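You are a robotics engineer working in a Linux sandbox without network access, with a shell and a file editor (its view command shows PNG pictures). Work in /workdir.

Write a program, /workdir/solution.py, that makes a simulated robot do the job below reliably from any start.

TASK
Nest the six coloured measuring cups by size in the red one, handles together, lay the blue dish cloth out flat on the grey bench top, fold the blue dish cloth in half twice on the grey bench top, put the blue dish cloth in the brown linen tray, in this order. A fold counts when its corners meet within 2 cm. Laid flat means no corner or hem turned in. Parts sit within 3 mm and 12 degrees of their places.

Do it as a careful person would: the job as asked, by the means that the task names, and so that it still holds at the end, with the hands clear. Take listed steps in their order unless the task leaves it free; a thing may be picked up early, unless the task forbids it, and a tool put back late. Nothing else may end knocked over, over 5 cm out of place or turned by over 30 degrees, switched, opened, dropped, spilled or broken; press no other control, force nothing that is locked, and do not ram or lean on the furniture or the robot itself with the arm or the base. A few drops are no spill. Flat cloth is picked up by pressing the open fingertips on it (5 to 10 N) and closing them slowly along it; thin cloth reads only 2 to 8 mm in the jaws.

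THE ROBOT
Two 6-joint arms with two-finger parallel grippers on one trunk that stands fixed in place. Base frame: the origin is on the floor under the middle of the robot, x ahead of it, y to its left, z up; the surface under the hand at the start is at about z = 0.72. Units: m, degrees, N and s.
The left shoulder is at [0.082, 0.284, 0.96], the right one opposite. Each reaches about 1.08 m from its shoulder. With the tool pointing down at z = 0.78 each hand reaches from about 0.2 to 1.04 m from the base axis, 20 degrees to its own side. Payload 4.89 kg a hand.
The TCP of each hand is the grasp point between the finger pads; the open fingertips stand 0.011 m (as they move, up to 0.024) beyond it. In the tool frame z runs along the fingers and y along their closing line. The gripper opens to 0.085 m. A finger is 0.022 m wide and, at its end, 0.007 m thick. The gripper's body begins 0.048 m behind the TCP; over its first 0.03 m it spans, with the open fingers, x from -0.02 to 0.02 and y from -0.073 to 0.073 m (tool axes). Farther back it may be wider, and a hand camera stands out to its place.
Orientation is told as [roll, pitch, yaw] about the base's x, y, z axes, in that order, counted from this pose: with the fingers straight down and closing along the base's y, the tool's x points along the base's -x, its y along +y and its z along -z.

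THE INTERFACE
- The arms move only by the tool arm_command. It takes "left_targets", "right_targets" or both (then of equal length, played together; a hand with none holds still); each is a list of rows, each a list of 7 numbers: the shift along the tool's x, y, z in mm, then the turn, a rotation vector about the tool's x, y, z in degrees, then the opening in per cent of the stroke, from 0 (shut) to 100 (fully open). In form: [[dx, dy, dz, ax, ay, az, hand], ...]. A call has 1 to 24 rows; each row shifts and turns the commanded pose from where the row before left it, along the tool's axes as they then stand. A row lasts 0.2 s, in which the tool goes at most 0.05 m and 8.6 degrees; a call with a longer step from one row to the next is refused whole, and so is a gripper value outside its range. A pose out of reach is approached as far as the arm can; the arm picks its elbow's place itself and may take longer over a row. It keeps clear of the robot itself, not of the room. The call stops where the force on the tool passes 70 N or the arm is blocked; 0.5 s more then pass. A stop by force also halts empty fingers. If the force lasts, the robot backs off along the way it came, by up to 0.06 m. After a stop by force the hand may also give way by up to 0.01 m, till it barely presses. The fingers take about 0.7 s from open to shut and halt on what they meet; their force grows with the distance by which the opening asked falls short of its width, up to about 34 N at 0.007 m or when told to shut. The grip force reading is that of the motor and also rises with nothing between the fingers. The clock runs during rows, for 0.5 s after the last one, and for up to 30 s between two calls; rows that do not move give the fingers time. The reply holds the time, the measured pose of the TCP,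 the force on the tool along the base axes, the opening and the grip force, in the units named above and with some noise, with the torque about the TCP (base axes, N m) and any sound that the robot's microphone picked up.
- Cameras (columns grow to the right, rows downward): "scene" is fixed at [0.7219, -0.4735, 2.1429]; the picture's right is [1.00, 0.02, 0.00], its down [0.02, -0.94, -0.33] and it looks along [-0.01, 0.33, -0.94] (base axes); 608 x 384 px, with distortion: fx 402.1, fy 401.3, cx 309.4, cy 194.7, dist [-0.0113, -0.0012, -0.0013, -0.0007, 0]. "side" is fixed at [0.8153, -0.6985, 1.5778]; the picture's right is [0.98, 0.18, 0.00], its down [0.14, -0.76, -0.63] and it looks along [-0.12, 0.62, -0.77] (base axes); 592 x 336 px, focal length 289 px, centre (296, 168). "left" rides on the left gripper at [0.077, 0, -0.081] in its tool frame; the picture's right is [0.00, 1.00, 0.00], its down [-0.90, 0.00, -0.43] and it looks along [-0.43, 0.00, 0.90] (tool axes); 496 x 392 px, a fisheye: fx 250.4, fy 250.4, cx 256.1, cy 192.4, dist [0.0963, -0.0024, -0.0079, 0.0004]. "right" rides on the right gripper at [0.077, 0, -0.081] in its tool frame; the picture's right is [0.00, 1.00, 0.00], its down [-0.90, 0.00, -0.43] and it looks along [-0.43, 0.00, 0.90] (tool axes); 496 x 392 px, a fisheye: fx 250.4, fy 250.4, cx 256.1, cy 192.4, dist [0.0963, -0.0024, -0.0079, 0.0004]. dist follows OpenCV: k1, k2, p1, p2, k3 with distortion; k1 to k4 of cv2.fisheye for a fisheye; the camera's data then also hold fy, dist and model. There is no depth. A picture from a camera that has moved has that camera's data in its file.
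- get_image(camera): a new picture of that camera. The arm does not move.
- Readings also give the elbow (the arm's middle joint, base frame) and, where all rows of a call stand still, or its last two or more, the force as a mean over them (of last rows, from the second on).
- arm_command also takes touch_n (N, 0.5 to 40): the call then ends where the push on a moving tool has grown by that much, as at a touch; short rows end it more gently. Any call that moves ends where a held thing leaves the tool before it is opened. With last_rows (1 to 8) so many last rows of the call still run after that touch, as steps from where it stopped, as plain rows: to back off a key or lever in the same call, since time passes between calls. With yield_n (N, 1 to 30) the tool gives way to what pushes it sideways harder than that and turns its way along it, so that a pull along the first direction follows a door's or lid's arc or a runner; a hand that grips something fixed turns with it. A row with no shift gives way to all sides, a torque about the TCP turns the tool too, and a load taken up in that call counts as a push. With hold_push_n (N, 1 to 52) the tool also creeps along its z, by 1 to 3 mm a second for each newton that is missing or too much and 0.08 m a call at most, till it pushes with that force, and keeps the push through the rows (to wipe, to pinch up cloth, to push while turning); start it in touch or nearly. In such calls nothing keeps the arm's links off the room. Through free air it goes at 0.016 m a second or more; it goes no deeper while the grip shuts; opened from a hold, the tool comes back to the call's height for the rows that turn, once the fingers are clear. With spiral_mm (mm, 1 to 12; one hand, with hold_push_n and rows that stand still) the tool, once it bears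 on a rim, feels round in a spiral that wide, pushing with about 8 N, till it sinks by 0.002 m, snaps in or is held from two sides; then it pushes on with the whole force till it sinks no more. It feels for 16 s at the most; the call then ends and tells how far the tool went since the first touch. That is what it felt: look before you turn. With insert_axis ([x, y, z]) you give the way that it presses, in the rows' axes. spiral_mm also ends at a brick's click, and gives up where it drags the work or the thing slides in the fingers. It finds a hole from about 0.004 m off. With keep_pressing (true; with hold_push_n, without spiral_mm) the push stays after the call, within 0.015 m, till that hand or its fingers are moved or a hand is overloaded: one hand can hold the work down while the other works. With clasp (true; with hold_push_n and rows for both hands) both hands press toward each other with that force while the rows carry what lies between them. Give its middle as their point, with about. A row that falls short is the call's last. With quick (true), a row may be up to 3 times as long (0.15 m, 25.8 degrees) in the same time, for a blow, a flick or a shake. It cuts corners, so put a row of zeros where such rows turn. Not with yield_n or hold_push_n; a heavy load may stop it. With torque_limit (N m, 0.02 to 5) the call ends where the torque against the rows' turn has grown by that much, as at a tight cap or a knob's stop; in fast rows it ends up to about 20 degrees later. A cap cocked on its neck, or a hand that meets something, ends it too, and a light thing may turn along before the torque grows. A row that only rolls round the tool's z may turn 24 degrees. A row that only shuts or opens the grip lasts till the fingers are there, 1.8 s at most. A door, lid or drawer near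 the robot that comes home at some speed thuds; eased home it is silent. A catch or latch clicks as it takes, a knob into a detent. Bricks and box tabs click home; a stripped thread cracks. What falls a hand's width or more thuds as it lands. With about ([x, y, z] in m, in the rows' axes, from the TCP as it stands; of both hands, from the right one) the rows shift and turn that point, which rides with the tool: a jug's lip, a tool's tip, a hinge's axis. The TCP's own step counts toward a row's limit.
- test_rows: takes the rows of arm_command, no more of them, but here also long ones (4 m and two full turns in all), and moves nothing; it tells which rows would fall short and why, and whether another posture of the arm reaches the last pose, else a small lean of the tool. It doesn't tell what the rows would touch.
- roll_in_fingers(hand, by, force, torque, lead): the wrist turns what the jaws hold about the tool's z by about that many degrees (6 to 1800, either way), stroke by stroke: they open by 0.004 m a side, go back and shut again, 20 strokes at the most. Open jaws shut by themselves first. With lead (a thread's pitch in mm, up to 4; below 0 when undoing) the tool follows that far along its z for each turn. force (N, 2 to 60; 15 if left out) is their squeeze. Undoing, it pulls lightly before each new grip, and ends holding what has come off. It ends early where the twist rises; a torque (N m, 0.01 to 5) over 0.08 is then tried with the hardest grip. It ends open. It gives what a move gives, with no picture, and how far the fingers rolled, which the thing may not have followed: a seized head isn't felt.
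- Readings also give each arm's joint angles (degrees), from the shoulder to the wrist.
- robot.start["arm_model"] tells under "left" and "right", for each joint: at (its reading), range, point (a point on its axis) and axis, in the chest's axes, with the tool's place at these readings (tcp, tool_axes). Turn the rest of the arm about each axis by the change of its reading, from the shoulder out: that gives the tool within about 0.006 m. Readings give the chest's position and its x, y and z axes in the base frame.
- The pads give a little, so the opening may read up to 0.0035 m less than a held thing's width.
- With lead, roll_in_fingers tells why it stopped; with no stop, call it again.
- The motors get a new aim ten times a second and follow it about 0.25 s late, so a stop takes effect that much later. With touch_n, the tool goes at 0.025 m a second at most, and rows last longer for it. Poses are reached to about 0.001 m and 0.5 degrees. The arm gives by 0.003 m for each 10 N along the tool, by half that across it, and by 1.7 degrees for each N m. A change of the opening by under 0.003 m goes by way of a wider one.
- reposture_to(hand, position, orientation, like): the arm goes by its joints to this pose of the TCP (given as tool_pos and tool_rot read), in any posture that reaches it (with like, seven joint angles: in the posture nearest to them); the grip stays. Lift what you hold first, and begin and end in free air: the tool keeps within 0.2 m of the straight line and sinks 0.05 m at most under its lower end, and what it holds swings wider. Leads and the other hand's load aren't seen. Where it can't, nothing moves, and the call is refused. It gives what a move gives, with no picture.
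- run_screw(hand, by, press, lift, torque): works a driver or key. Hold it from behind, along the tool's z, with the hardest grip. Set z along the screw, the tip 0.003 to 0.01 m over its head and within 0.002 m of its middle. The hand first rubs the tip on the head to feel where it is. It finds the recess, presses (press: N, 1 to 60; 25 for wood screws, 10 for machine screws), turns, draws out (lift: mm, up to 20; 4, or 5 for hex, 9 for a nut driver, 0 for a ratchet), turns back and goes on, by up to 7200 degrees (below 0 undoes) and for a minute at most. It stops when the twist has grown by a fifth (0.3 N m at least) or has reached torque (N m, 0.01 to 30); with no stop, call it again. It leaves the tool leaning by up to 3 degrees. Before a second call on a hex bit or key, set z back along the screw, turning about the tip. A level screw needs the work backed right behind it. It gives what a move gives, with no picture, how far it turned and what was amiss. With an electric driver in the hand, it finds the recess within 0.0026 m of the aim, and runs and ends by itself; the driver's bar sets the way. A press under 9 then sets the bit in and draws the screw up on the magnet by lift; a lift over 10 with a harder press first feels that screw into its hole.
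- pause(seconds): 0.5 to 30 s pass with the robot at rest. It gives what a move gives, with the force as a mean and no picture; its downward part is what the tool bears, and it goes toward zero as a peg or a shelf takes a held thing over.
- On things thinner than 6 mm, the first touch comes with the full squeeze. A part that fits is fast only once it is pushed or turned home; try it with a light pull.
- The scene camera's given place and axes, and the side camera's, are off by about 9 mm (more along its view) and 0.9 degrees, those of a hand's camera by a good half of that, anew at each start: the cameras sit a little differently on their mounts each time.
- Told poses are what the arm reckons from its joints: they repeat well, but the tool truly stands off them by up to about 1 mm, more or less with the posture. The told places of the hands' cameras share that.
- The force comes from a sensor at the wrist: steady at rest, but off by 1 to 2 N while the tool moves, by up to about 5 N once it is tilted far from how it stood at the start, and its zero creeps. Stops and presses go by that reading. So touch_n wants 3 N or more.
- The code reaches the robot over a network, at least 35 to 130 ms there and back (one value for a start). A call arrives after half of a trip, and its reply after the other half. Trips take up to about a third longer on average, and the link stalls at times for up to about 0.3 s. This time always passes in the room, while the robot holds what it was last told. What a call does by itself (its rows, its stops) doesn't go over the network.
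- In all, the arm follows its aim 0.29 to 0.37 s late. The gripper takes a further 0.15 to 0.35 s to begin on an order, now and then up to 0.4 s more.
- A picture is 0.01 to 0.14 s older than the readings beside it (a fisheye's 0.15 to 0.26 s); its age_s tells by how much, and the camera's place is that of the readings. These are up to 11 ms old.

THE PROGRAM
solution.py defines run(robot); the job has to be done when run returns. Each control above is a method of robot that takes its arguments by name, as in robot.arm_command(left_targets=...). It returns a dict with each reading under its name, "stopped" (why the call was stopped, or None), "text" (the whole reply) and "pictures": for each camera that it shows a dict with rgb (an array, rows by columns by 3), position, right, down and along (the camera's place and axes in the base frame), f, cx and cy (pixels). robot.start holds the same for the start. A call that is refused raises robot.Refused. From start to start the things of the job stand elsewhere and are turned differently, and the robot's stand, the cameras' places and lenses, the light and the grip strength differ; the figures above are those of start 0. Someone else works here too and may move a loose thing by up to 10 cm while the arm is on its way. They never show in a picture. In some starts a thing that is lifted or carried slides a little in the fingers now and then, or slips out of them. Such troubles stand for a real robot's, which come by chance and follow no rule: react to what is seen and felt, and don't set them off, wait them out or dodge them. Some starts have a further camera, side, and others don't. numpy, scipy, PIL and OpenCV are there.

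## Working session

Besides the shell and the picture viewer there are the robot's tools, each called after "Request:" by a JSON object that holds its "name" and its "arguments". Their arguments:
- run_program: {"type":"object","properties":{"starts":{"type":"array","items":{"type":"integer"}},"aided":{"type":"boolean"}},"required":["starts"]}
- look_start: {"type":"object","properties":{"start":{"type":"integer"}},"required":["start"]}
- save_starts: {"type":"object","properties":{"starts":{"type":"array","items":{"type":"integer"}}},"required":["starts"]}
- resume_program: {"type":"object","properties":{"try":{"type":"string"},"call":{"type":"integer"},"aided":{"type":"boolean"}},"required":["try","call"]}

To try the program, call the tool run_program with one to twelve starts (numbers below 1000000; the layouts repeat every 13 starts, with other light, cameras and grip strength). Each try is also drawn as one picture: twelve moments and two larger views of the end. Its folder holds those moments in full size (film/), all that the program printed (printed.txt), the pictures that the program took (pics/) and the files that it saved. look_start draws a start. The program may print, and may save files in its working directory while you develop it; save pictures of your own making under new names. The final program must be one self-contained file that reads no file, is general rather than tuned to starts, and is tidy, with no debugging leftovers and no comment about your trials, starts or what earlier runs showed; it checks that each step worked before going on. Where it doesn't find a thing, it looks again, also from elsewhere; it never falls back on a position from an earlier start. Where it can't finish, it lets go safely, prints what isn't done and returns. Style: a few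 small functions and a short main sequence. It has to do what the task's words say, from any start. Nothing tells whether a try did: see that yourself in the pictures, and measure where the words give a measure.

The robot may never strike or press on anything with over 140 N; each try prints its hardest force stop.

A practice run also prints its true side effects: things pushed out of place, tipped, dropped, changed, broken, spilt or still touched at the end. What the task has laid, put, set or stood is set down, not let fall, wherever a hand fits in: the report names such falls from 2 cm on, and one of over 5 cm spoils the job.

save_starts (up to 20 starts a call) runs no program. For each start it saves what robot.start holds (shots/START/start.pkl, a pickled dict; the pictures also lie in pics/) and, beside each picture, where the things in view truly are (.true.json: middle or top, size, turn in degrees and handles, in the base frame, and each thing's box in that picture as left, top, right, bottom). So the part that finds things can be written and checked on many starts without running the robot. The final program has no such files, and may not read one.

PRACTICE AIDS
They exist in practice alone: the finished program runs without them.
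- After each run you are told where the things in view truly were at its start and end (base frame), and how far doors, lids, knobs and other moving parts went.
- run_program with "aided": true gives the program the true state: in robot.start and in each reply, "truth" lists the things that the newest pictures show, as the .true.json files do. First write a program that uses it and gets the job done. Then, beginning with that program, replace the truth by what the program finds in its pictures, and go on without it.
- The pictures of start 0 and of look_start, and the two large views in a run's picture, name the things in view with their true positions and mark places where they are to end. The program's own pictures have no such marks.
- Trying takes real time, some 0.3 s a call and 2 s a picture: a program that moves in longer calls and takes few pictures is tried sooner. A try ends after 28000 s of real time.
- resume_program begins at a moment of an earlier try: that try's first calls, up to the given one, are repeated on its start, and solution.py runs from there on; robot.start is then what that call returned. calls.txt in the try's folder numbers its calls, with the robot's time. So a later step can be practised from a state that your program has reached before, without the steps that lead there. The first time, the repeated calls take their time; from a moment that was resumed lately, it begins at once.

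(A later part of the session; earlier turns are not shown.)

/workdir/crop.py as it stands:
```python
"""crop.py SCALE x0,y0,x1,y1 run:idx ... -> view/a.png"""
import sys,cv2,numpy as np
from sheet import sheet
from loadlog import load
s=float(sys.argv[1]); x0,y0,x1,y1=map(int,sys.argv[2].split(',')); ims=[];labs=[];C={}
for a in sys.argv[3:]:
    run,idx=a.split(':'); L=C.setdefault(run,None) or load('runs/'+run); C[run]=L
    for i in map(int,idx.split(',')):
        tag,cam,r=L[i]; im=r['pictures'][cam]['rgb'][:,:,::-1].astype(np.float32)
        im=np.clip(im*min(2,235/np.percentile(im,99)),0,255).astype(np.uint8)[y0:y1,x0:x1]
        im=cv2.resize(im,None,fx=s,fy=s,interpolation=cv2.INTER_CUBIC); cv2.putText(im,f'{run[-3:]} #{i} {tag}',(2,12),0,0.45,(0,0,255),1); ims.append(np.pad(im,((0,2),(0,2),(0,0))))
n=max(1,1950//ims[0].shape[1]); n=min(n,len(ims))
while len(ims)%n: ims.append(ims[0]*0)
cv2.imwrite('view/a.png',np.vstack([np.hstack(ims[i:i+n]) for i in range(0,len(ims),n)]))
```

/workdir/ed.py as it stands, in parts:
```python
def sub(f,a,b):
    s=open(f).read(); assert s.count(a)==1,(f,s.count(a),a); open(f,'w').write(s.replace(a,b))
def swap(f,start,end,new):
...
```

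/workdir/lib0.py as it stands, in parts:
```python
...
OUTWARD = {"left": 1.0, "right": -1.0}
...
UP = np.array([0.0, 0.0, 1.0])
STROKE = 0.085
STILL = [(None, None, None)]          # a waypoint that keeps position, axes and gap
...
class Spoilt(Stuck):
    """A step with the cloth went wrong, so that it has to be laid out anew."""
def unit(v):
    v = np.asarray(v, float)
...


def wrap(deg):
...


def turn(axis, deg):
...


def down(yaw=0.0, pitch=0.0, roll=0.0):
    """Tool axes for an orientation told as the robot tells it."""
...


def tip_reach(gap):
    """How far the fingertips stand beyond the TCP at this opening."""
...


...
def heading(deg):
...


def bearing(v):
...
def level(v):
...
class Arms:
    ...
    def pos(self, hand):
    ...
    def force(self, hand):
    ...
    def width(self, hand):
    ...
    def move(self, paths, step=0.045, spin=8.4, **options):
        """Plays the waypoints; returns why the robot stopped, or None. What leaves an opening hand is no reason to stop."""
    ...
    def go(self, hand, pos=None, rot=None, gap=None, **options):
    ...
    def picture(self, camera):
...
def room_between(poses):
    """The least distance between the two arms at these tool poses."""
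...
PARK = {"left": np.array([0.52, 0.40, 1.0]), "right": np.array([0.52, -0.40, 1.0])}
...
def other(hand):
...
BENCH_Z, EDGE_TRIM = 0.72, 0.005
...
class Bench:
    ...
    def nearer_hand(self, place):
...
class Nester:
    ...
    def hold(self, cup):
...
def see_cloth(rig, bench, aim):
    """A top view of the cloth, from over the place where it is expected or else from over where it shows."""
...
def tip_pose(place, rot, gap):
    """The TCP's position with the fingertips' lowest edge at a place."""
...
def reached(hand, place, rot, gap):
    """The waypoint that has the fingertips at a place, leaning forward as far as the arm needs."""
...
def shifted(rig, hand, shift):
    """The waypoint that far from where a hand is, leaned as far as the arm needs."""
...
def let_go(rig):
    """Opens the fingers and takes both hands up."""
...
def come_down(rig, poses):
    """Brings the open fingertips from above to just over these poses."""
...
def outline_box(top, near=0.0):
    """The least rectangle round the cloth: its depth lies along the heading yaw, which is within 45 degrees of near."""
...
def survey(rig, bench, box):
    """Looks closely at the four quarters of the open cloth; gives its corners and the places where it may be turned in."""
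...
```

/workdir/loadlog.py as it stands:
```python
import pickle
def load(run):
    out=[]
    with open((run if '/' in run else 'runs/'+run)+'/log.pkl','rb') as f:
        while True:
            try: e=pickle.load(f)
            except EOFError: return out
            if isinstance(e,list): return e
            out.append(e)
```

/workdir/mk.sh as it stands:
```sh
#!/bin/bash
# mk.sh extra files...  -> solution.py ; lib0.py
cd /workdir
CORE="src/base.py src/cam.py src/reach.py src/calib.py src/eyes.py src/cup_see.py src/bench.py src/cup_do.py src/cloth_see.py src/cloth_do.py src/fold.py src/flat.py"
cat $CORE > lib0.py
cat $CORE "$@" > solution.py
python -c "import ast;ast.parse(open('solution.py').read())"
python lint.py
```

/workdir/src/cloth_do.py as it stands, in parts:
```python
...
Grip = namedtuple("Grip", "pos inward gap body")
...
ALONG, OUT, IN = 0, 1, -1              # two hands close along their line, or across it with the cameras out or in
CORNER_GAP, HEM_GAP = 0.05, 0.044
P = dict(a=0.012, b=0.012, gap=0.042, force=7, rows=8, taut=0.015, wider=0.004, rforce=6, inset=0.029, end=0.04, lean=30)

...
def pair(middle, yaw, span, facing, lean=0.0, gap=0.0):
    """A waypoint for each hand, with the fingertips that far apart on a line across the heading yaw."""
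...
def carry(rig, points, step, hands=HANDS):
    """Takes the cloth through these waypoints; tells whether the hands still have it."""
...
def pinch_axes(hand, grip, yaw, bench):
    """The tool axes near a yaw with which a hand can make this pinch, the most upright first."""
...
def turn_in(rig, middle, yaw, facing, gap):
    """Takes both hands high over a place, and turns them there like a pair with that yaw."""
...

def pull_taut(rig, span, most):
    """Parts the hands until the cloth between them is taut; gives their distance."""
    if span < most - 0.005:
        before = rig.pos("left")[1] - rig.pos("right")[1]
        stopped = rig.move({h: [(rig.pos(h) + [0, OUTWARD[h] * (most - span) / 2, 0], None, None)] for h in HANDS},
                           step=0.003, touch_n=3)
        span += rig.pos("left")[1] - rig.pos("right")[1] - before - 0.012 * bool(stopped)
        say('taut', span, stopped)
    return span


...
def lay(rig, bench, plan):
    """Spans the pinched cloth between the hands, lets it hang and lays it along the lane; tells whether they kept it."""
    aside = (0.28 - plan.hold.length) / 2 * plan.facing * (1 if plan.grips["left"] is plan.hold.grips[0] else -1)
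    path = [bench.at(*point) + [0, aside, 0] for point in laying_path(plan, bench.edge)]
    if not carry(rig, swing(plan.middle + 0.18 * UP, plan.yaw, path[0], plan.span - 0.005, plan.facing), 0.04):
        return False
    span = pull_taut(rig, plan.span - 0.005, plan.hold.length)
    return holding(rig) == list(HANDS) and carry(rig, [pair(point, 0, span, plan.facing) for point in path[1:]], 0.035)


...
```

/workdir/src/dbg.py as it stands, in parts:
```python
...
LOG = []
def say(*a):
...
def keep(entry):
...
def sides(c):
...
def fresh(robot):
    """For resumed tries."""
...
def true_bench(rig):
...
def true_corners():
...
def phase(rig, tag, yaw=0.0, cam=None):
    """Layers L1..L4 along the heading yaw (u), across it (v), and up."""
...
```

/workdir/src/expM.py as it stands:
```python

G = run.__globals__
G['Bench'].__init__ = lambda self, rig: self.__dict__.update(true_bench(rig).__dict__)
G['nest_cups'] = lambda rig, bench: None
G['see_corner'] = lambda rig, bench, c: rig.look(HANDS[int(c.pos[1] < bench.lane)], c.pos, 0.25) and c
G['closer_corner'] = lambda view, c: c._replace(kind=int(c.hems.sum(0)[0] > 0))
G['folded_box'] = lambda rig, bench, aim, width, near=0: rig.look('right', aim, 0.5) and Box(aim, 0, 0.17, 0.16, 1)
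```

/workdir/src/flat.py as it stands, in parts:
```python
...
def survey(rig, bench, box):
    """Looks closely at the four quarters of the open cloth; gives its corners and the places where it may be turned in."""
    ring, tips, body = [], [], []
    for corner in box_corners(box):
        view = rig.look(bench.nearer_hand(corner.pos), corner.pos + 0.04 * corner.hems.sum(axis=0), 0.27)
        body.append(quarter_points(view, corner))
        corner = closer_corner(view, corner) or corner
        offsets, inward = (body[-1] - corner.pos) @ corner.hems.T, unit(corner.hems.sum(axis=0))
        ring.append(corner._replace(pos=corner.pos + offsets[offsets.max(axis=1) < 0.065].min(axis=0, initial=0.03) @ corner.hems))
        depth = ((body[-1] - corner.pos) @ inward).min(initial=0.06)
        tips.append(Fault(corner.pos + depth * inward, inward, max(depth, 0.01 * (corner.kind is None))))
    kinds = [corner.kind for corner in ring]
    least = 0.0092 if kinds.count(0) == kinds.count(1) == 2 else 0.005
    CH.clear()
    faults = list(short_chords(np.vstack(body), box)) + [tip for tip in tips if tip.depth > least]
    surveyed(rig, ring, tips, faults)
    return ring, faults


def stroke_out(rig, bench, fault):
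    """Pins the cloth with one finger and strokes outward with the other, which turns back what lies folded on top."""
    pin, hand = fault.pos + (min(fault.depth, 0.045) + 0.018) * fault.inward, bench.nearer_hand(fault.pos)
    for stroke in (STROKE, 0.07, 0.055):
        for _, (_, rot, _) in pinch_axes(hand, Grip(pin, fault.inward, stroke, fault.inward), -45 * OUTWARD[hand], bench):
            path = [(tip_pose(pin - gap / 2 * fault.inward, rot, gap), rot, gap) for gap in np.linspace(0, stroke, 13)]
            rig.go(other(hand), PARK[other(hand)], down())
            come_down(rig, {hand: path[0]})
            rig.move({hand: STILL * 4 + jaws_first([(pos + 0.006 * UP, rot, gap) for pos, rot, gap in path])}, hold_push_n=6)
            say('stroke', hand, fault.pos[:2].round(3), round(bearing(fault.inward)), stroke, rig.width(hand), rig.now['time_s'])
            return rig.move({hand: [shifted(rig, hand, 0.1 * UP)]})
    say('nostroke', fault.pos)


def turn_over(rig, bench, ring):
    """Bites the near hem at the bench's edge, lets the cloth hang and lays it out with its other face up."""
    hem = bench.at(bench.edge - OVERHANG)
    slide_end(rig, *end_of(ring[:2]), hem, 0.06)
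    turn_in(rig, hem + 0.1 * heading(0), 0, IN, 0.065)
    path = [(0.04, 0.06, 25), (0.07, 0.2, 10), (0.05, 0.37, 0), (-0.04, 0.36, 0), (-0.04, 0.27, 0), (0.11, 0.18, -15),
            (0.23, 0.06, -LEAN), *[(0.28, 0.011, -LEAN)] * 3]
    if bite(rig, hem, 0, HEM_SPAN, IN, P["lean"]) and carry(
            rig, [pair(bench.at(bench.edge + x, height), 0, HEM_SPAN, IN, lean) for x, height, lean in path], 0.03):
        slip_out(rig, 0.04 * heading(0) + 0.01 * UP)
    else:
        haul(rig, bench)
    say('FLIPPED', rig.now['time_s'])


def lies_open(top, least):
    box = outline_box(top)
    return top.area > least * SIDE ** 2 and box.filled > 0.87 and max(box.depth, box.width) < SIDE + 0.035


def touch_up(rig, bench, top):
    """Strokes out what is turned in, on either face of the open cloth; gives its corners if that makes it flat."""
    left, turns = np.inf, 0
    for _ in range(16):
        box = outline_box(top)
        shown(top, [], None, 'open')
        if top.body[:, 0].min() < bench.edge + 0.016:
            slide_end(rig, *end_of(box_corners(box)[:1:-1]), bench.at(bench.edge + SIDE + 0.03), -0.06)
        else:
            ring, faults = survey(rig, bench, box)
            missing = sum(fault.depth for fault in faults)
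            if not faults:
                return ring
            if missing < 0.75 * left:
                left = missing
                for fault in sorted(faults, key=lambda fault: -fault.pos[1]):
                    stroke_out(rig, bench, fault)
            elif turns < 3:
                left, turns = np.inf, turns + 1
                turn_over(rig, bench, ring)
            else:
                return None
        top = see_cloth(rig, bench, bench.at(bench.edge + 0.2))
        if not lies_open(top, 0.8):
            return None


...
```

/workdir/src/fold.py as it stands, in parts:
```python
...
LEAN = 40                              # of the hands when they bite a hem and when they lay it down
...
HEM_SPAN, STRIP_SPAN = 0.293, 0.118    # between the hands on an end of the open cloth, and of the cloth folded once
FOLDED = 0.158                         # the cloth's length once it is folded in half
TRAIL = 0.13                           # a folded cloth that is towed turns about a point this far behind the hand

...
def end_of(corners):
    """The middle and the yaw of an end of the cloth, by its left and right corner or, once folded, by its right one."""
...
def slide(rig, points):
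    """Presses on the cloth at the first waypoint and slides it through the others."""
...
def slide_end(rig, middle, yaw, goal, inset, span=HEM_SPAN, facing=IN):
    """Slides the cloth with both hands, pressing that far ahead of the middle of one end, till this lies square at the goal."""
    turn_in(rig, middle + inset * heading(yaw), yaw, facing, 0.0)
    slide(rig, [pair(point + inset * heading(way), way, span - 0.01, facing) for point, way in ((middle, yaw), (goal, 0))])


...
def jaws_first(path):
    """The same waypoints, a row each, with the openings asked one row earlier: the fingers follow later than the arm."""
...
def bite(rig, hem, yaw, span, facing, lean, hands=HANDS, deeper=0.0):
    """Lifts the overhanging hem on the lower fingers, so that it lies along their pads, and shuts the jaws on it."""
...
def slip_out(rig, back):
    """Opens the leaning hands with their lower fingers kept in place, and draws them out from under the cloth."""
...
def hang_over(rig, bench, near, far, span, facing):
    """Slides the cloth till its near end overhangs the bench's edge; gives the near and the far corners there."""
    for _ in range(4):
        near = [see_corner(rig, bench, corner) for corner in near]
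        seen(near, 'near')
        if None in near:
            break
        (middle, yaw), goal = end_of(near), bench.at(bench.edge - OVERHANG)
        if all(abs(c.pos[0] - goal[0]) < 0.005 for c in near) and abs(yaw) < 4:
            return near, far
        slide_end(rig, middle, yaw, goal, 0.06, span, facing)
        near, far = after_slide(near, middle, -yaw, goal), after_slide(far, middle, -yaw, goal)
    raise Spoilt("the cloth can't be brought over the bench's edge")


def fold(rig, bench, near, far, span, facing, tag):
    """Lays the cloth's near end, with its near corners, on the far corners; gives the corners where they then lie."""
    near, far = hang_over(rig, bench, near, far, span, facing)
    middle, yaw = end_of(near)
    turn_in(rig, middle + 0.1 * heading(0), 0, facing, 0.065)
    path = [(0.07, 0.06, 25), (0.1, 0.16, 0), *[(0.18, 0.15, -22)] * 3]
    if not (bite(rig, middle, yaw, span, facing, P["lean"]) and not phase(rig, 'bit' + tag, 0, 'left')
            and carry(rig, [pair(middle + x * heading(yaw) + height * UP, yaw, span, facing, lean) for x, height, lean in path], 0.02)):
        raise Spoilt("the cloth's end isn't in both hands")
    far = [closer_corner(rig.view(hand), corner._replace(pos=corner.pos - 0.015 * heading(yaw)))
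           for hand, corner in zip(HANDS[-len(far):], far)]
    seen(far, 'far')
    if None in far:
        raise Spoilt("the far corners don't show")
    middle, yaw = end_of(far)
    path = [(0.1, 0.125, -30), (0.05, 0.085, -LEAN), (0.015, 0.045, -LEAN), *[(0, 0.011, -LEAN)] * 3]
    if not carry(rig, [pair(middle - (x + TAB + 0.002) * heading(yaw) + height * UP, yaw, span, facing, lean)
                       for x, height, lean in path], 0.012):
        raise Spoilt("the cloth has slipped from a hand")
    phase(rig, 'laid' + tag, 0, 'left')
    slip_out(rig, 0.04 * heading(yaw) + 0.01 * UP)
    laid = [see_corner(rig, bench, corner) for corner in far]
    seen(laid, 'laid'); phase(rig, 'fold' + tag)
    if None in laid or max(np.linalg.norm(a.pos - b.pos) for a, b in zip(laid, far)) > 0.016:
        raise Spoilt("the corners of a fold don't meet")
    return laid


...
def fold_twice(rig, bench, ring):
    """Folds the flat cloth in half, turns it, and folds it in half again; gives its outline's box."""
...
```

```bash
cd /workdir && cat src/expJ.py && cat > src/expK.py <<'E'

def tip_state(rig, tag, home):
    rig.picture('left'); keep((tag, 'left', {**rig.now, **rig.shot}))
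    oc, c = true_corners(); i = np.linalg.norm(oc - home, axis=1).argmin()
    d = oc[(i + 2) % 4]; a, b = oc[(i + 1) % 4], oc[(i - 1) % 4]; ideal = a + b - d; inward = unit(level(d - ideal))
    tips = rig.pos('left') + tip_reach(rig.width('left')) * rig.rot('left')[:, 2]
    say('TIP #%d' % (len(LOG) - 1), tag, 'in %.0f z %.0f' % ((oc[i] - ideal) @ inward * 1000, oc[i][2] * 1000 - 720), sides(c), 'ideal', ideal[:2].round(3),
        'finger in %.0f z %.1f' % ((tips - ideal) @ inward * 1000, tips[2] * 1000 - 720), rig.force('left').round(1), rig.force('right').round(1), rig.now['time_s'])
    return (oc[i] - ideal) @ inward

def run(robot):
    rig = fresh(robot); bench = true_bench(rig)
    top = see_cloth(rig, bench, bench.at(bench.edge + 0.2))
    ring, faults = survey(rig, bench, outline_box(top))
    f = faults[0]; corner = f.pos - f.depth * f.inward
    say('fault', f.pos, f.inward, f.depth)
    rig.go('left', PARK['left'], down())
    pin = level(corner + 0.25 * f.inward) + BENCH_Z * UP
    come_down(rig, {'right': reached('right', pin + 0.002 * UP, down(0), 0.04)})
    rig.move({'right': STILL * 7}, hold_push_n=12, keep_pressing=True)
    rot = down(wrap(2 * (bearing(f.inward) + 90 + 45)) / 2 - 45)
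    at = lambda s, z: (tip_pose(level(corner + s * f.inward) + (BENCH_Z + z) * UP, rot, 0.0), rot, 0.0)
    say('room', room_between({'left': at(0.04, 0), 'right': (rig.pos('right'), rig.rot('right'))}))
    for name, z, dwell, press in (('hover', 0.005, 0, 0), ('hoverdwell', 0.004, 25, 0), ('press', 0.002, 0, 3), ('pressdwell', 0.002, 25, 3), ('hard', 0.002, 60, 12)):
        come_down(rig, {'left': at(0.042, z)})
        opts = dict(hold_push_n=press) if press else {}
        rig.move({'left': [at(0.042, z)] + STILL * 4}, **opts)
        tip_state(rig, name + ' start', corner)
        for s in (0.02, 0.012, 0.004):
            rig.move({'left': [(level(at(s, z)[0]) + rig.pos('left')[2] * UP if press else at(s, z)[0], None, None)] + STILL}, step=0.004, **opts)
            tip_state(rig, name + ' %d' % (s * 1000), corner)
        if dwell: rig.move({'left': STILL * dwell}, **opts)
        rig.move({'left': [(level(at(-0.012, z)[0]) + rig.pos('left')[2] * UP, None, None)]}, step=0.004)
        rig.move({'left': [shifted(rig, 'left', 0.08 * UP)] + STILL * 2})
        tip_state(rig, name + ' after', corner)
        rig.move({'left': STILL * 20})
        if tip_state(rig, name + ' later', corner) < 0.002: break
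    let_go(rig)
    top = see_cloth(rig, bench, bench.at(bench.edge + 0.2))
    survey(rig, bench, outline_box(top))
E
./mk.sh src/dbg.py src/expK.py
```

```text
def run(robot):
    rig = Rig(robot) if robot.start.get('mock') else fresh(robot); bench = true_bench(rig)
    top = see_cloth(rig, bench, bench.at(0.66)); ring, faults = survey(rig, bench, outline_box(top))
    P['inset'] = 0.022
    a, b = ring[:2]; way = unit(b.pos - a.pos); inward = turn(UP, 90) @ way
    hold = Hold((edge_grip(a.pos + 0.02 * way, inward), edge_grip(b.pos - 0.02 * way, inward)), 0.29, 1, 0)
    plan = choose_plan([hold], bench, [], [], None); say(plan.yaw, plan.away)
    open_further(rig, bench, plan)
    top = see_cloth(rig, bench, bench.at(0.66)); ring, faults = survey(rig, bench, outline_box(top))
    snap(rig, 'side', 'rolled')
    if robot.start.get('mock'):
        for f in [Fault(k.pos, unit(k.hems.sum(0)), 0.012) for k in ring] + [Fault(ring[0].pos + 0.1 * h, g, 0.016) for h, g in (ring[0].hems, ring[0].hems[::-1])]: stroke_out(rig, bench, f)
        slide_end(rig, *end_of(box_corners(outline_box(top))[:1:-1]), bench.at(bench.edge + SIDE + 0.03), -0.06)
    else:
        ring = touch_up(rig, bench, top)
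    if ring:
        turn_over(rig, bench, ring)
        touch_up(rig, bench, see_cloth(rig, bench, bench.at(0.66)))
unused ['within_roll', 'nest_cups', 'WHITE_HEM', 'CORNER_GAP', 'fold_twice', 'put_in_tray', 'lay_flat', 'STEPS', 'do_job']
```

Request:
{"name": "resume_program", "arguments": {"try": "046_start208", "call": 184, "aided": true}}

```text
start 208: the program ran to its end; ended at 546 s after 105 calls; force stops 0; side effects: none; picture: runs/047_start208/film.png
truly, at the start (base frame, m): orange nesting cup middle [0.797, 0.457, 0.748], turned 177.0 degrees; yellow nesting cup middle [0.599, 0.431, 0.758], turned -48.0 degrees; green nesting cup middle [0.904, 0.325, 0.76], turned 19.0 degrees; blue nesting cup middle [0.723, 0.336, 0.76], turned -90.0 degrees; purple nesting cup middle [0.671, 0.255, 0.76], turned 90.0 degrees; blue dish cloth middle [0.705, -0.099, 0.743], its own corners [[0.649, -0.088, 0.721], [0.642, -0.199, 0.721], [0.696, -0.16, 0.721], [0.766, 0.028, 0.721]], 22% lying open; grey bench top top [0.889, -0.04, 0.72], turned -90.0 degrees; linen tray top [0.818, -0.374, 0.725], turned -75.0 degrees; brown linen tray middle [0.818, -0.374, 0.735], turned -75.0 degrees; drying board middle [0.744, 0.295, 0.726], turned -90.0 degrees; red nesting cup middle [0.775, 0.245, 0.76], turned 90.0 degrees
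truly, at the end (base frame, m): orange nesting cup middle [0.775, 0.247, 0.764], turned 90.0 degrees; yellow nesting cup middle [0.775, 0.25, 0.768], turned 91.0 degrees; green nesting cup middle [0.776, 0.252, 0.772], turned 90.0 degrees; blue nesting cup middle [0.775, 0.253, 0.776], turned 91.0 degrees; purple nesting cup middle [0.775, 0.257, 0.78], turned 90.0 degrees; blue dish cloth middle [0.747, -0.023, 0.727], its own corners [[0.566, -0.149, 0.721], [0.903, -0.174, 0.721], [0.86, 0.159, 0.721], [0.715, 0.069, 0.73]], 74% lying open; grey bench top top [0.889, -0.04, 0.72], turned -90.0 degrees; linen tray top [0.818, -0.374, 0.725], turned -75.0 degrees; red nesting cup middle [0.775, 0.245, 0.76], turned 90.0 degrees; drying board middle [0.744, 0.295, 0.726], turned -90.0 degrees; brown linen tray middle [0.818, -0.374, 0.735], turned -75.0 degrees
```

```bash
cd /workdir; grep -v '^SEE' runs/047_start208/out.txt | cut -c1-170 | head -24; python crop.py 1.3 130,110,380,330 047_start208:7,8,9,10,11,13,14,15,16,17,19,20,21,22
```

```text
CLOSE #3 401.4 [325, 337, 330, 325] 0.734 [334, 335, 335, 334, 335] [330, 330, 331, 333, 336] b17:17 b2:1 w0:0 w0:0 1
fault [0.5891, 0.1254, 0.722] [0.7043, -0.7099, 0.0] 0.0122
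room 0.0545
TIP #7 hover start in 13 z 14 [325, 337, 331, 325] ideal [0.581, 0.128] finger in 37 z 4.0 [0.5, 0.0, -0.2] [-1.2, 0.1, 12.0] 417.0
TIP #8 hover 20 in 6 z 11 [330, 337, 331, 330] ideal [0.581, 0.128] finger in 15 z 5.4 [0.0, -0.4, -0.1] [-1.2, 0.3, 12.2] 419.3
TIP #9 hover 12 in -1 z 5 [335, 337, 331, 335] ideal [0.581, 0.128] finger in 6 z 4.8 [0.4, -0.6, -0.7] [-1.2, -0.2, 11.7] 420.7
TIP #10 hover 4 in -1 z 4 [335, 337, 331, 335] ideal [0.581, 0.128] finger in 0 z 5.2 [0.7, -0.3, -0.5] [-1.2, 0.2, 12.1] 422.2
TIP #11 hover after in 5 z 13 [331, 337, 331, 330] ideal [0.581, 0.128] finger in -18 z 85.2 [-0.4, 0.1, -0.1] [-1.4, -0.0, 11.4] 425.7
TIP #12 hover later in 5 z 13 [331, 337, 331, 330] ideal [0.581, 0.128] finger in -18 z 85.2 [-0.1, 0.3, -0.7] [-1.5, -0.2, 11.6] 430.6
TIP #13 hoverdwell start in 5 z 13 [331, 337, 331, 330] ideal [0.581, 0.128] finger in 38 z 4.2 [0.2, 0.5, -0.1] [-1.4, -0.7, 11.6] 434.2
TIP #14 hoverdwell 20 in 4 z 11 [332, 337, 331, 331] ideal [0.581, 0.128] finger in 15 z 3.9 [0.6, -0.2, -0.4] [-1.1, -0.7, 11.9] 436.6
TIP #15 hoverdwell 12 in -1 z 5 [335, 337, 331, 335] ideal [0.581, 0.128] finger in 8 z 4.1 [0.6, -0.1, -0.1] [-1.1, -0.1, 11.8] 438.1
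TIP #16 hoverdwell 4 in -1 z 3 [335, 337, 331, 335] ideal [0.581, 0.128] finger in -1 z 4.1 [0.3, -0.1, -0.8] [-1.1, 0.0, 11.9] 439.8
TIP #17 hoverdwell after in 4 z 13 [331, 337, 331, 331] ideal [0.581, 0.128] finger in -17 z 83.8 [-0.2, 0.2, -0.3] [-0.6, -0.0, 11.5] 449.7
TIP #18 hoverdwell later in 4 z 13 [331, 337, 331, 331] ideal [0.581, 0.128] finger in -17 z 83.7 [0.4, 0.0, -0.6] [-0.8, -0.2, 11.6] 454.6
TIP #19 press start in 4 z 13 [331, 337, 331, 331] ideal [0.581, 0.128] finger in 37 z 1.1 [-0.3, 0.0, 3.0] [-1.1, -0.1, 12.6] 458.2
TIP #20 press 20 in 18 z 23 [324, 337, 335, 325] ideal [0.565, 0.146] finger in 40 z 0.8 [1.2, -2.5, 3.9] [-0.8, 0.6, 11.3] 460.7
TIP #21 press 12 in 22 z 20 [320, 337, 336, 324] ideal [0.559, 0.154] finger in 42 z 1.1 [2.2, -2.1, 3.7] [-1.3, 0.7, 11.5] 462.4
TIP #22 press 4 in 23 z 21 [321, 337, 337, 321] ideal [0.556, 0.156] finger in 37 z 1.3 [2.9, -2.3, 2.7] [-1.8, 0.5, 11.5] 464.1
TIP #23 press after in 57 z 96 [309, 338, 337, 312] ideal [0.521, 0.187] finger in 70 z 78.6 [6.9, -7.3, -3.7] [-5.8, 6.0, 11.6] 467.4
TIP #24 press later in 57 z 96 [309, 338, 337, 312] ideal [0.521, 0.187] finger in 70 z 78.6 [7.2, -7.4, -4.0] [-5.9, 6.1, 11.8] 472.2
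TIP #25 pressdwell start in 219 z 9 [264, 338, 336, 170] ideal [0.522, 0.184] finger in 118 z -0.6 [-0.4, 0.1, 2.4] [-1.2, 1.5, 12.9] 476.0
TIP #26 pressdwell 20 in 219 z 9 [264, 338, 336, 170] ideal [0.522, 0.184] finger in 97 z -0.4 [1.5, -1.9, 2.2] [-0.3, 2.0, 11.2] 478.2
TIP #27 pressdwell 12 in 219 z 9 [264, 338, 336, 170] ideal [0.522, 0.184] finger in 89 z -0.3 [0.9, -1.1, 1.5] [0.2, 1.8, 11.0] 479.9
```

View /workdir/view/a.png

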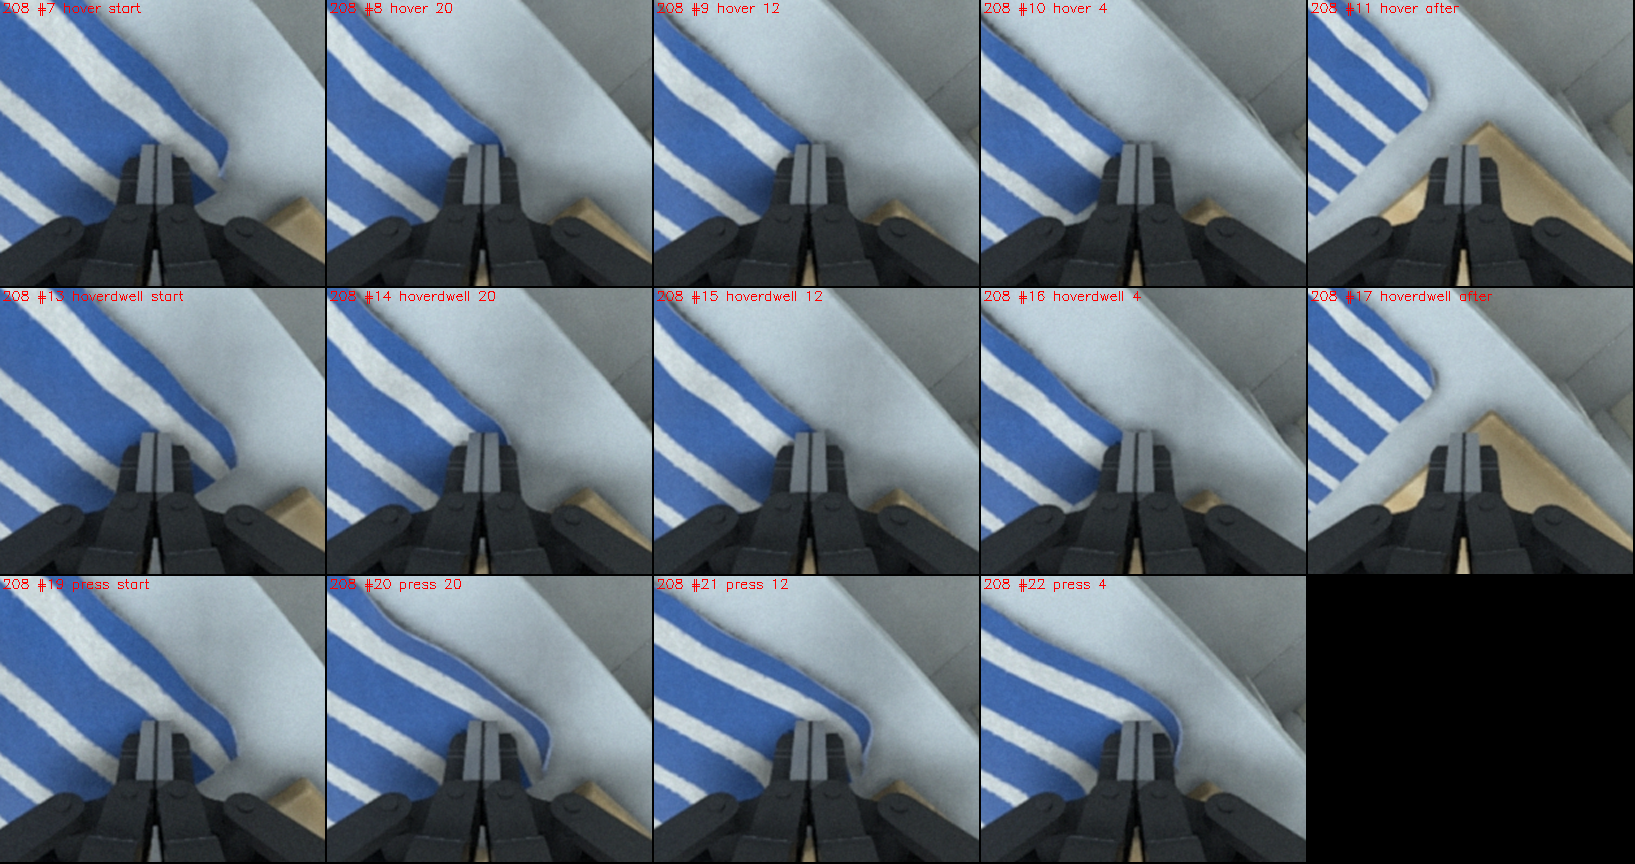

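```bash
cd /workdir
python tops.py view/a.png 0.66 'p,open' runs/046_start200 runs/046_start205 runs/046_start206
```

```text
(no output)
```

View /workdir/view/a.png

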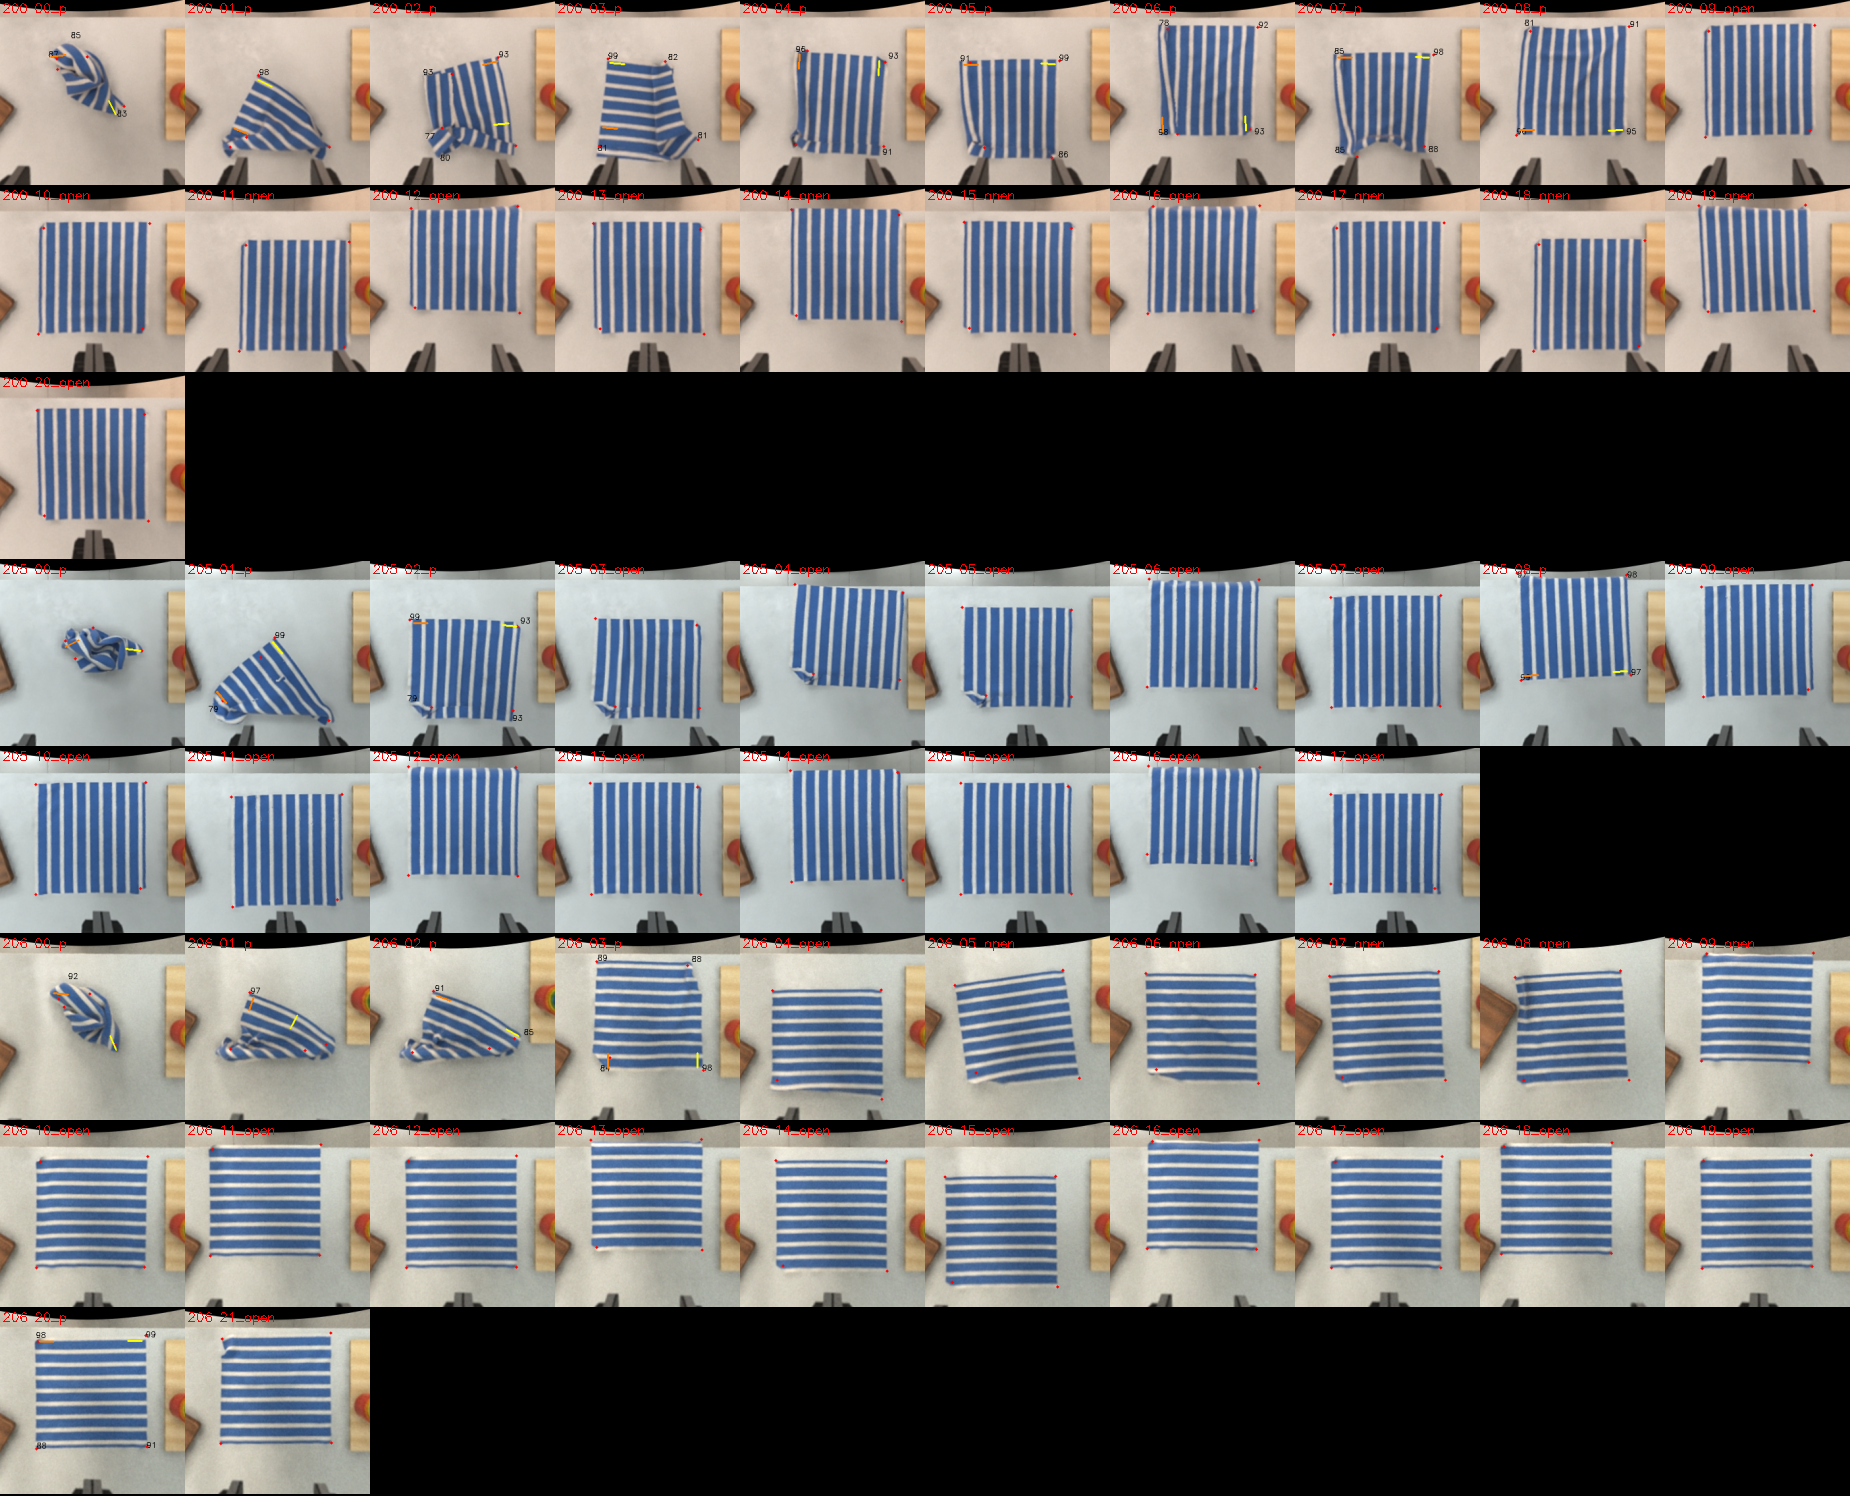

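```bash
cd /workdir && cat ed.py && python - <<'E'
from ed import *
swap('src/flat.py','def stroke_out(','def turn_over(','''def stroke_out(rig, bench, fault):
    """Pins the cloth with one finger and sweeps the other outward just above it, which turns back what stands up there."""
    pin, hand = fault.pos + (fault.depth + 0.02) * fault.inward, bench.nearer_hand(fault.pos)
    for stroke in np.minimum(2 * fault.depth + np.array([0.03, 0.018]), STROKE):
        for _, (_, rot, _) in pinch_axes(hand, Grip(pin, fault.inward, stroke, fault.inward), -45 * OUTWARD[hand], bench):
            rot = turn(np.cross(UP, fault.inward), 2.5) @ rot
            inner = rot[:, 1] * np.sign(rot[:, 1] @ fault.inward)
            path = [(tip_pose(pin - gap / 2 * inner, rot, gap), rot, gap) for gap in np.linspace(0.008, stroke, 13)]
            rig.go(other(hand), PARK[other(hand)], down())
            come_down(rig, {hand: path[0]})
            rig.move({hand: STILL * 4 + jaws_first([(pos + 0.006 * UP, rot, gap) for pos, rot, gap in path])}, hold_push_n=5)
            say('stroke', hand, fault.pos[:2].round(3), round(bearing(fault.inward)), stroke, rig.width(hand), rig.now['time_s'])
            return rig.move({hand: [shifted(rig, hand, 0.1 * UP)]})
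    say('nostroke', fault.pos)


''')
swap('src/flat.py','def turn_over(','def lies_open(','''def turn_over(rig, bench, ring):
    """Bites the near hem at the bench's edge, lets the cloth hang and lays it out with its other face up."""
    path = [(0.07, 0.2, 10), (0.05, 0.37, 0), (-0.04, 0.36, 0), (-0.04, 0.27, 0), (0.11, 0.18, -15),
            (0.24, 0.06, -LEAN), *[(0.29, 0.011, -LEAN)] * 3]
    near, _ = hang_over(rig, bench, ring[:2], [], HEM_SPAN, IN)
    span = take_end(rig, *end_of(near), HEM_SPAN, IN)
    if not carry(rig, [pair(bench.at(bench.edge + x, height), 0, span, IN, lean) for x, height, lean in path], 0.03):
        raise Spoilt("the cloth has slipped from a hand")
    slip_out(rig, 0.04 * heading(0) + 0.01 * UP)
    say('FLIPPED', rig.now['time_s'])


''')
sub('src/flat.py','''            missing = sum(fault.depth for fault in faults)
            if not faults:
                return ring
            if missing < 0.75 * left:
''','''            depths = [fault.depth for fault in faults]
            if max(depths, default=0) < (0.0095 if left < np.inf else 0.001):
                return ring
            if sum(depths) < 0.75 * left and max(depths) < 0.04:
''')
sub('src/flat.py','left = missing','left = sum(depths)')
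sub('src/flat.py','elif turns < 3:','elif turns < 3 and ring[0].fit * ring[1].fit > 0.7:')
sub('src/flat.py','least = 0.0092 if kinds.count(0) == kinds.count(1) == 2 else 0.005','least = 0.0075 if kinds.count(0) == kinds.count(1) == 2 else 0.005')
sub('src/fold.py','''    turn_in(rig, middle + inset * heading(yaw), yaw, facing, 0.0)
    slide(rig, [pair(point + inset * heading(way), way, span - 0.01, facing) for point, way in ((middle, yaw), (goal, 0))])''',
'''    turn_in(rig, middle + inset * heading(yaw), yaw, facing, PRESS_GAP)
    slide(rig, [pair(point + inset * heading(way), way, span - 0.01, facing, gap=PRESS_GAP)
                for point, way in ((middle, yaw), (goal + LOST_MOTION * unit(level(goal - middle)), 0))])''')
sub('src/fold.py','TRAIL = 0.13 ','''PRESS_GAP = 0.018                      # fingers that press stay apart: shut ones would catch the cloth between their pads
LOST_MOTION = 0.004                    # by this much a slid cloth stays behind the hands
TRAIL = 0.13 ''')
sub('src/fold.py','''        if all(abs(c.pos[0] - goal[0]) < 0.005 for c in near) and abs(yaw) < 4:''','''        if all(-0.008 < c.pos[0] - goal[0] < 0.005 for c in near) and abs(yaw) < 4:''')
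sub('src/fold.py','    for _ in range(4):\n        near = [see_corner','    for _ in range(5):\n        near = [see_corner')
sub('src/fold.py','''def fold(rig, bench, near''','''def take_end(rig, middle, yaw, span, facing):
    """Bites the overhanging end with both hands, lifts it and draws its hem straight; gives the hands' distance."""
    turn_in(rig, middle + 0.1 * heading(0), 0, facing, 0.065)
    if not (bite(rig, middle, yaw, span, facing, P["lean"])
            and carry(rig, [pair(middle + 0.06 * heading(yaw) + 0.05 * UP, yaw, span, facing, P["lean"])], 0.02)):
        raise Spoilt("the cloth's end isn't in both hands")
    return pull_taut(rig, span, span * P["widen"], 0.003)


def fold(rig, bench, near''')
swap('src/fold.py','''    turn_in(rig, middle + 0.1 * heading(0), 0, facing, 0.065)
    path = [(0.07''','''    far = [closer_corner''','''    span = take_end(rig, middle, yaw, span, facing)
    phase(rig, 'bit' + tag, 0, 'left')
    if not carry(rig, [pair(middle + x * heading(yaw) + height * UP, yaw, span, facing, lean)
                       for x, height, lean in [(0.1, 0.16, 0), *[(0.18, 0.15, -22)] * 3]], 0.02):
        raise Spoilt("the cloth has slipped from a hand")
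''')
sub('src/cloth_do.py','def pull_taut(rig, span, most):','def pull_taut(rig, span, most, ease):')
sub('src/cloth_do.py','gives their distance."""\n    if span < most','gives the distance to keep, which is that much less."""\n    if span < most')
sub('src/cloth_do.py','- 0.012 * bool(stopped)','- ease * bool(stopped)')
sub('src/cloth_do.py','plan.span - 0.005, plan.hold.length)','plan.span - 0.005, plan.hold.length, 0.012)')
sub('src/cloth_do.py','end=0.04, lean=30)','end=0.04, lean=30, widen=1.075)')
E
cat > src/expK.py <<'E'

def run(robot):
    rig = fresh(robot); bench = true_bench(rig)
    top = see_cloth(rig, bench, bench.at(bench.edge + 0.2))
    ring = touch_up(rig, bench, top)
    if ring: fold_twice(rig, bench, ring)
E
./mk.sh src/main.py src/dbg.py src/expM.py; python mock.py 8 flat 2>&1 | tail -3; ./mk.sh src/dbg.py src/expK.py; grep -n 'P\[' src/cloth_do.py | wc -l
```

```text
def sub(f,a,b):
    s=open(f).read(); assert s.count(a)==1,(f,s.count(a),a); open(f,'w').write(s.replace(a,b))
def swap(f,start,end,new):
    s=open(f).read(); a=s.index(start); b=s.index(end,a+1) if end else len(s); open(f,'w').write(s[:a]+new+s[b:])
unused ['within_roll', 'WHITE_HEM', 'CORNER_GAP']
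calls 57 time 178
unused ['within_roll', 'nest_cups', 'WHITE_HEM', 'CORNER_GAP', 'put_in_tray', 'lay_flat', 'STEPS', 'do_job']
7
```

Request:
{"name": "resume_program", "arguments": {"try": "046_start208", "call": 184, "aided": true}}

```text
start 208: the program crashed; ended at 481 s after 53 calls; force stops 0; side effects: striped cloth is still touched; picture: runs/048_start208/film.png
truly, at the start (base frame, m): orange nesting cup middle [0.797, 0.457, 0.748], turned 177.0 degrees; yellow nesting cup middle [0.599, 0.431, 0.758], turned -48.0 degrees; green nesting cup middle [0.904, 0.325, 0.76], turned 19.0 degrees; blue nesting cup middle [0.723, 0.336, 0.76], turned -90.0 degrees; purple nesting cup middle [0.671, 0.255, 0.76], turned 90.0 degrees; blue dish cloth middle [0.705, -0.099, 0.743], its own corners [[0.649, -0.088, 0.721], [0.642, -0.199, 0.721], [0.696, -0.16, 0.721], [0.766, 0.028, 0.721]], 22% lying open; grey bench top top [0.889, -0.04, 0.72], turned -90.0 degrees; linen tray top [0.818, -0.374, 0.725], turned -75.0 degrees; brown linen tray middle [0.818, -0.374, 0.735], turned -75.0 degrees; drying board middle [0.744, 0.295, 0.726], turned -90.0 degrees; red nesting cup middle [0.775, 0.245, 0.76], turned 90.0 degrees
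truly, at the end (base frame, m): orange nesting cup middle [0.775, 0.247, 0.764], turned 90.0 degrees; yellow nesting cup middle [0.775, 0.25, 0.768], turned 91.0 degrees; green nesting cup middle [0.776, 0.252, 0.772], turned 90.0 degrees; blue nesting cup middle [0.775, 0.253, 0.776], turned 91.0 degrees; purple nesting cup middle [0.775, 0.257, 0.78], turned 90.0 degrees; blue dish cloth middle [0.677, -0.033, 0.72], its own corners [[0.528, -0.196, 0.688], [0.84, -0.202, 0.721], [0.849, 0.132, 0.723], [0.55, 0.103, 0.733]], 96% lying open; grey bench top top [0.889, -0.04, 0.72], turned -90.0 degrees; linen tray top [0.818, -0.374, 0.725], turned -75.0 degrees; red nesting cup middle [0.775, 0.245, 0.76], turned 90.0 degrees; drying board middle [0.744, 0.295, 0.726], turned -90.0 degrees; brown linen tray middle [0.818, -0.374, 0.735], turned -75.0 degrees
Traceback (most recent call last):
  File "solution.py", line 1894, in run
    if ring: fold_twice(rig, bench, ring)
             ~~~~~~~~~~^^^^^^^^^^^^^^^^^^
  File "solution.py", line 1572, in fold_twice
    corners = fold(rig, bench, near, far, HEM_SPAN, IN, '1')
  File "solution.py", line 1533, in fold
    span = take_end(rig, middle, yaw, span, facing)
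  File "solution.py", line 1525, in take_end
    raise Spoilt("the cloth's end isn't in both hands")
<run_path>.Spoilt: the cloth's end isn't in both hands
```

```bash
cd /workdir; grep -v '^SEE\|^BOX' runs/048_start208/out.txt | cut -c1-170; tail -3 runs/048_start208/calls.txt
```

```text
CLOSE #3 401.3 [325, 337, 330, 325] 0.734 [336, 335, 335, 336, 336] [331, 331, 332, 335, 336] b16:17 b3:0 w2:0 w0:0 1
stroke left [0.589, 0.126] -45 0.0537 0.0541 410.4
CLOSE #8 427.7 [331, 337, 330, 332] 0.732 [336, 335, 335, 335, 335] [331, 330, 331, 334, 334] b8:7 b2:0 w0:0 w1:0 0
FLAT [331, 337, 330, 332] 0.732 err [[-5, 5], [-1, -1], [0, 0], [0, 0]]
CN #13 near [0.581 0.133] yaw 0.2 fit 0.99 err [[-5, 5]] [ 0.58  -0.203] yaw 0.8 fit 0.99 err [[-1, 0]]
CN #15 near [0.513 0.133] yaw 2.4 fit 0.97 err [[-3, 3]] [ 0.526 -0.199] yaw 1.1 fit 0.88 err [[7, 0]]
CN #17 near [0.514 0.136] yaw 0.9 fit 0.96 err [[-3, 4]] [ 0.514 -0.196] yaw -1.7 fit 0.70 err [[-13, 0]]
TAB #18 shut  L1 s  -7 off   9 side  14 z  13 | L4 s -34 off -33 side  20 z -32 | [0.7, 0.0]
235 474.6 s arm_command
236 480.4 s arm_command
237 480.5 s get_image
```

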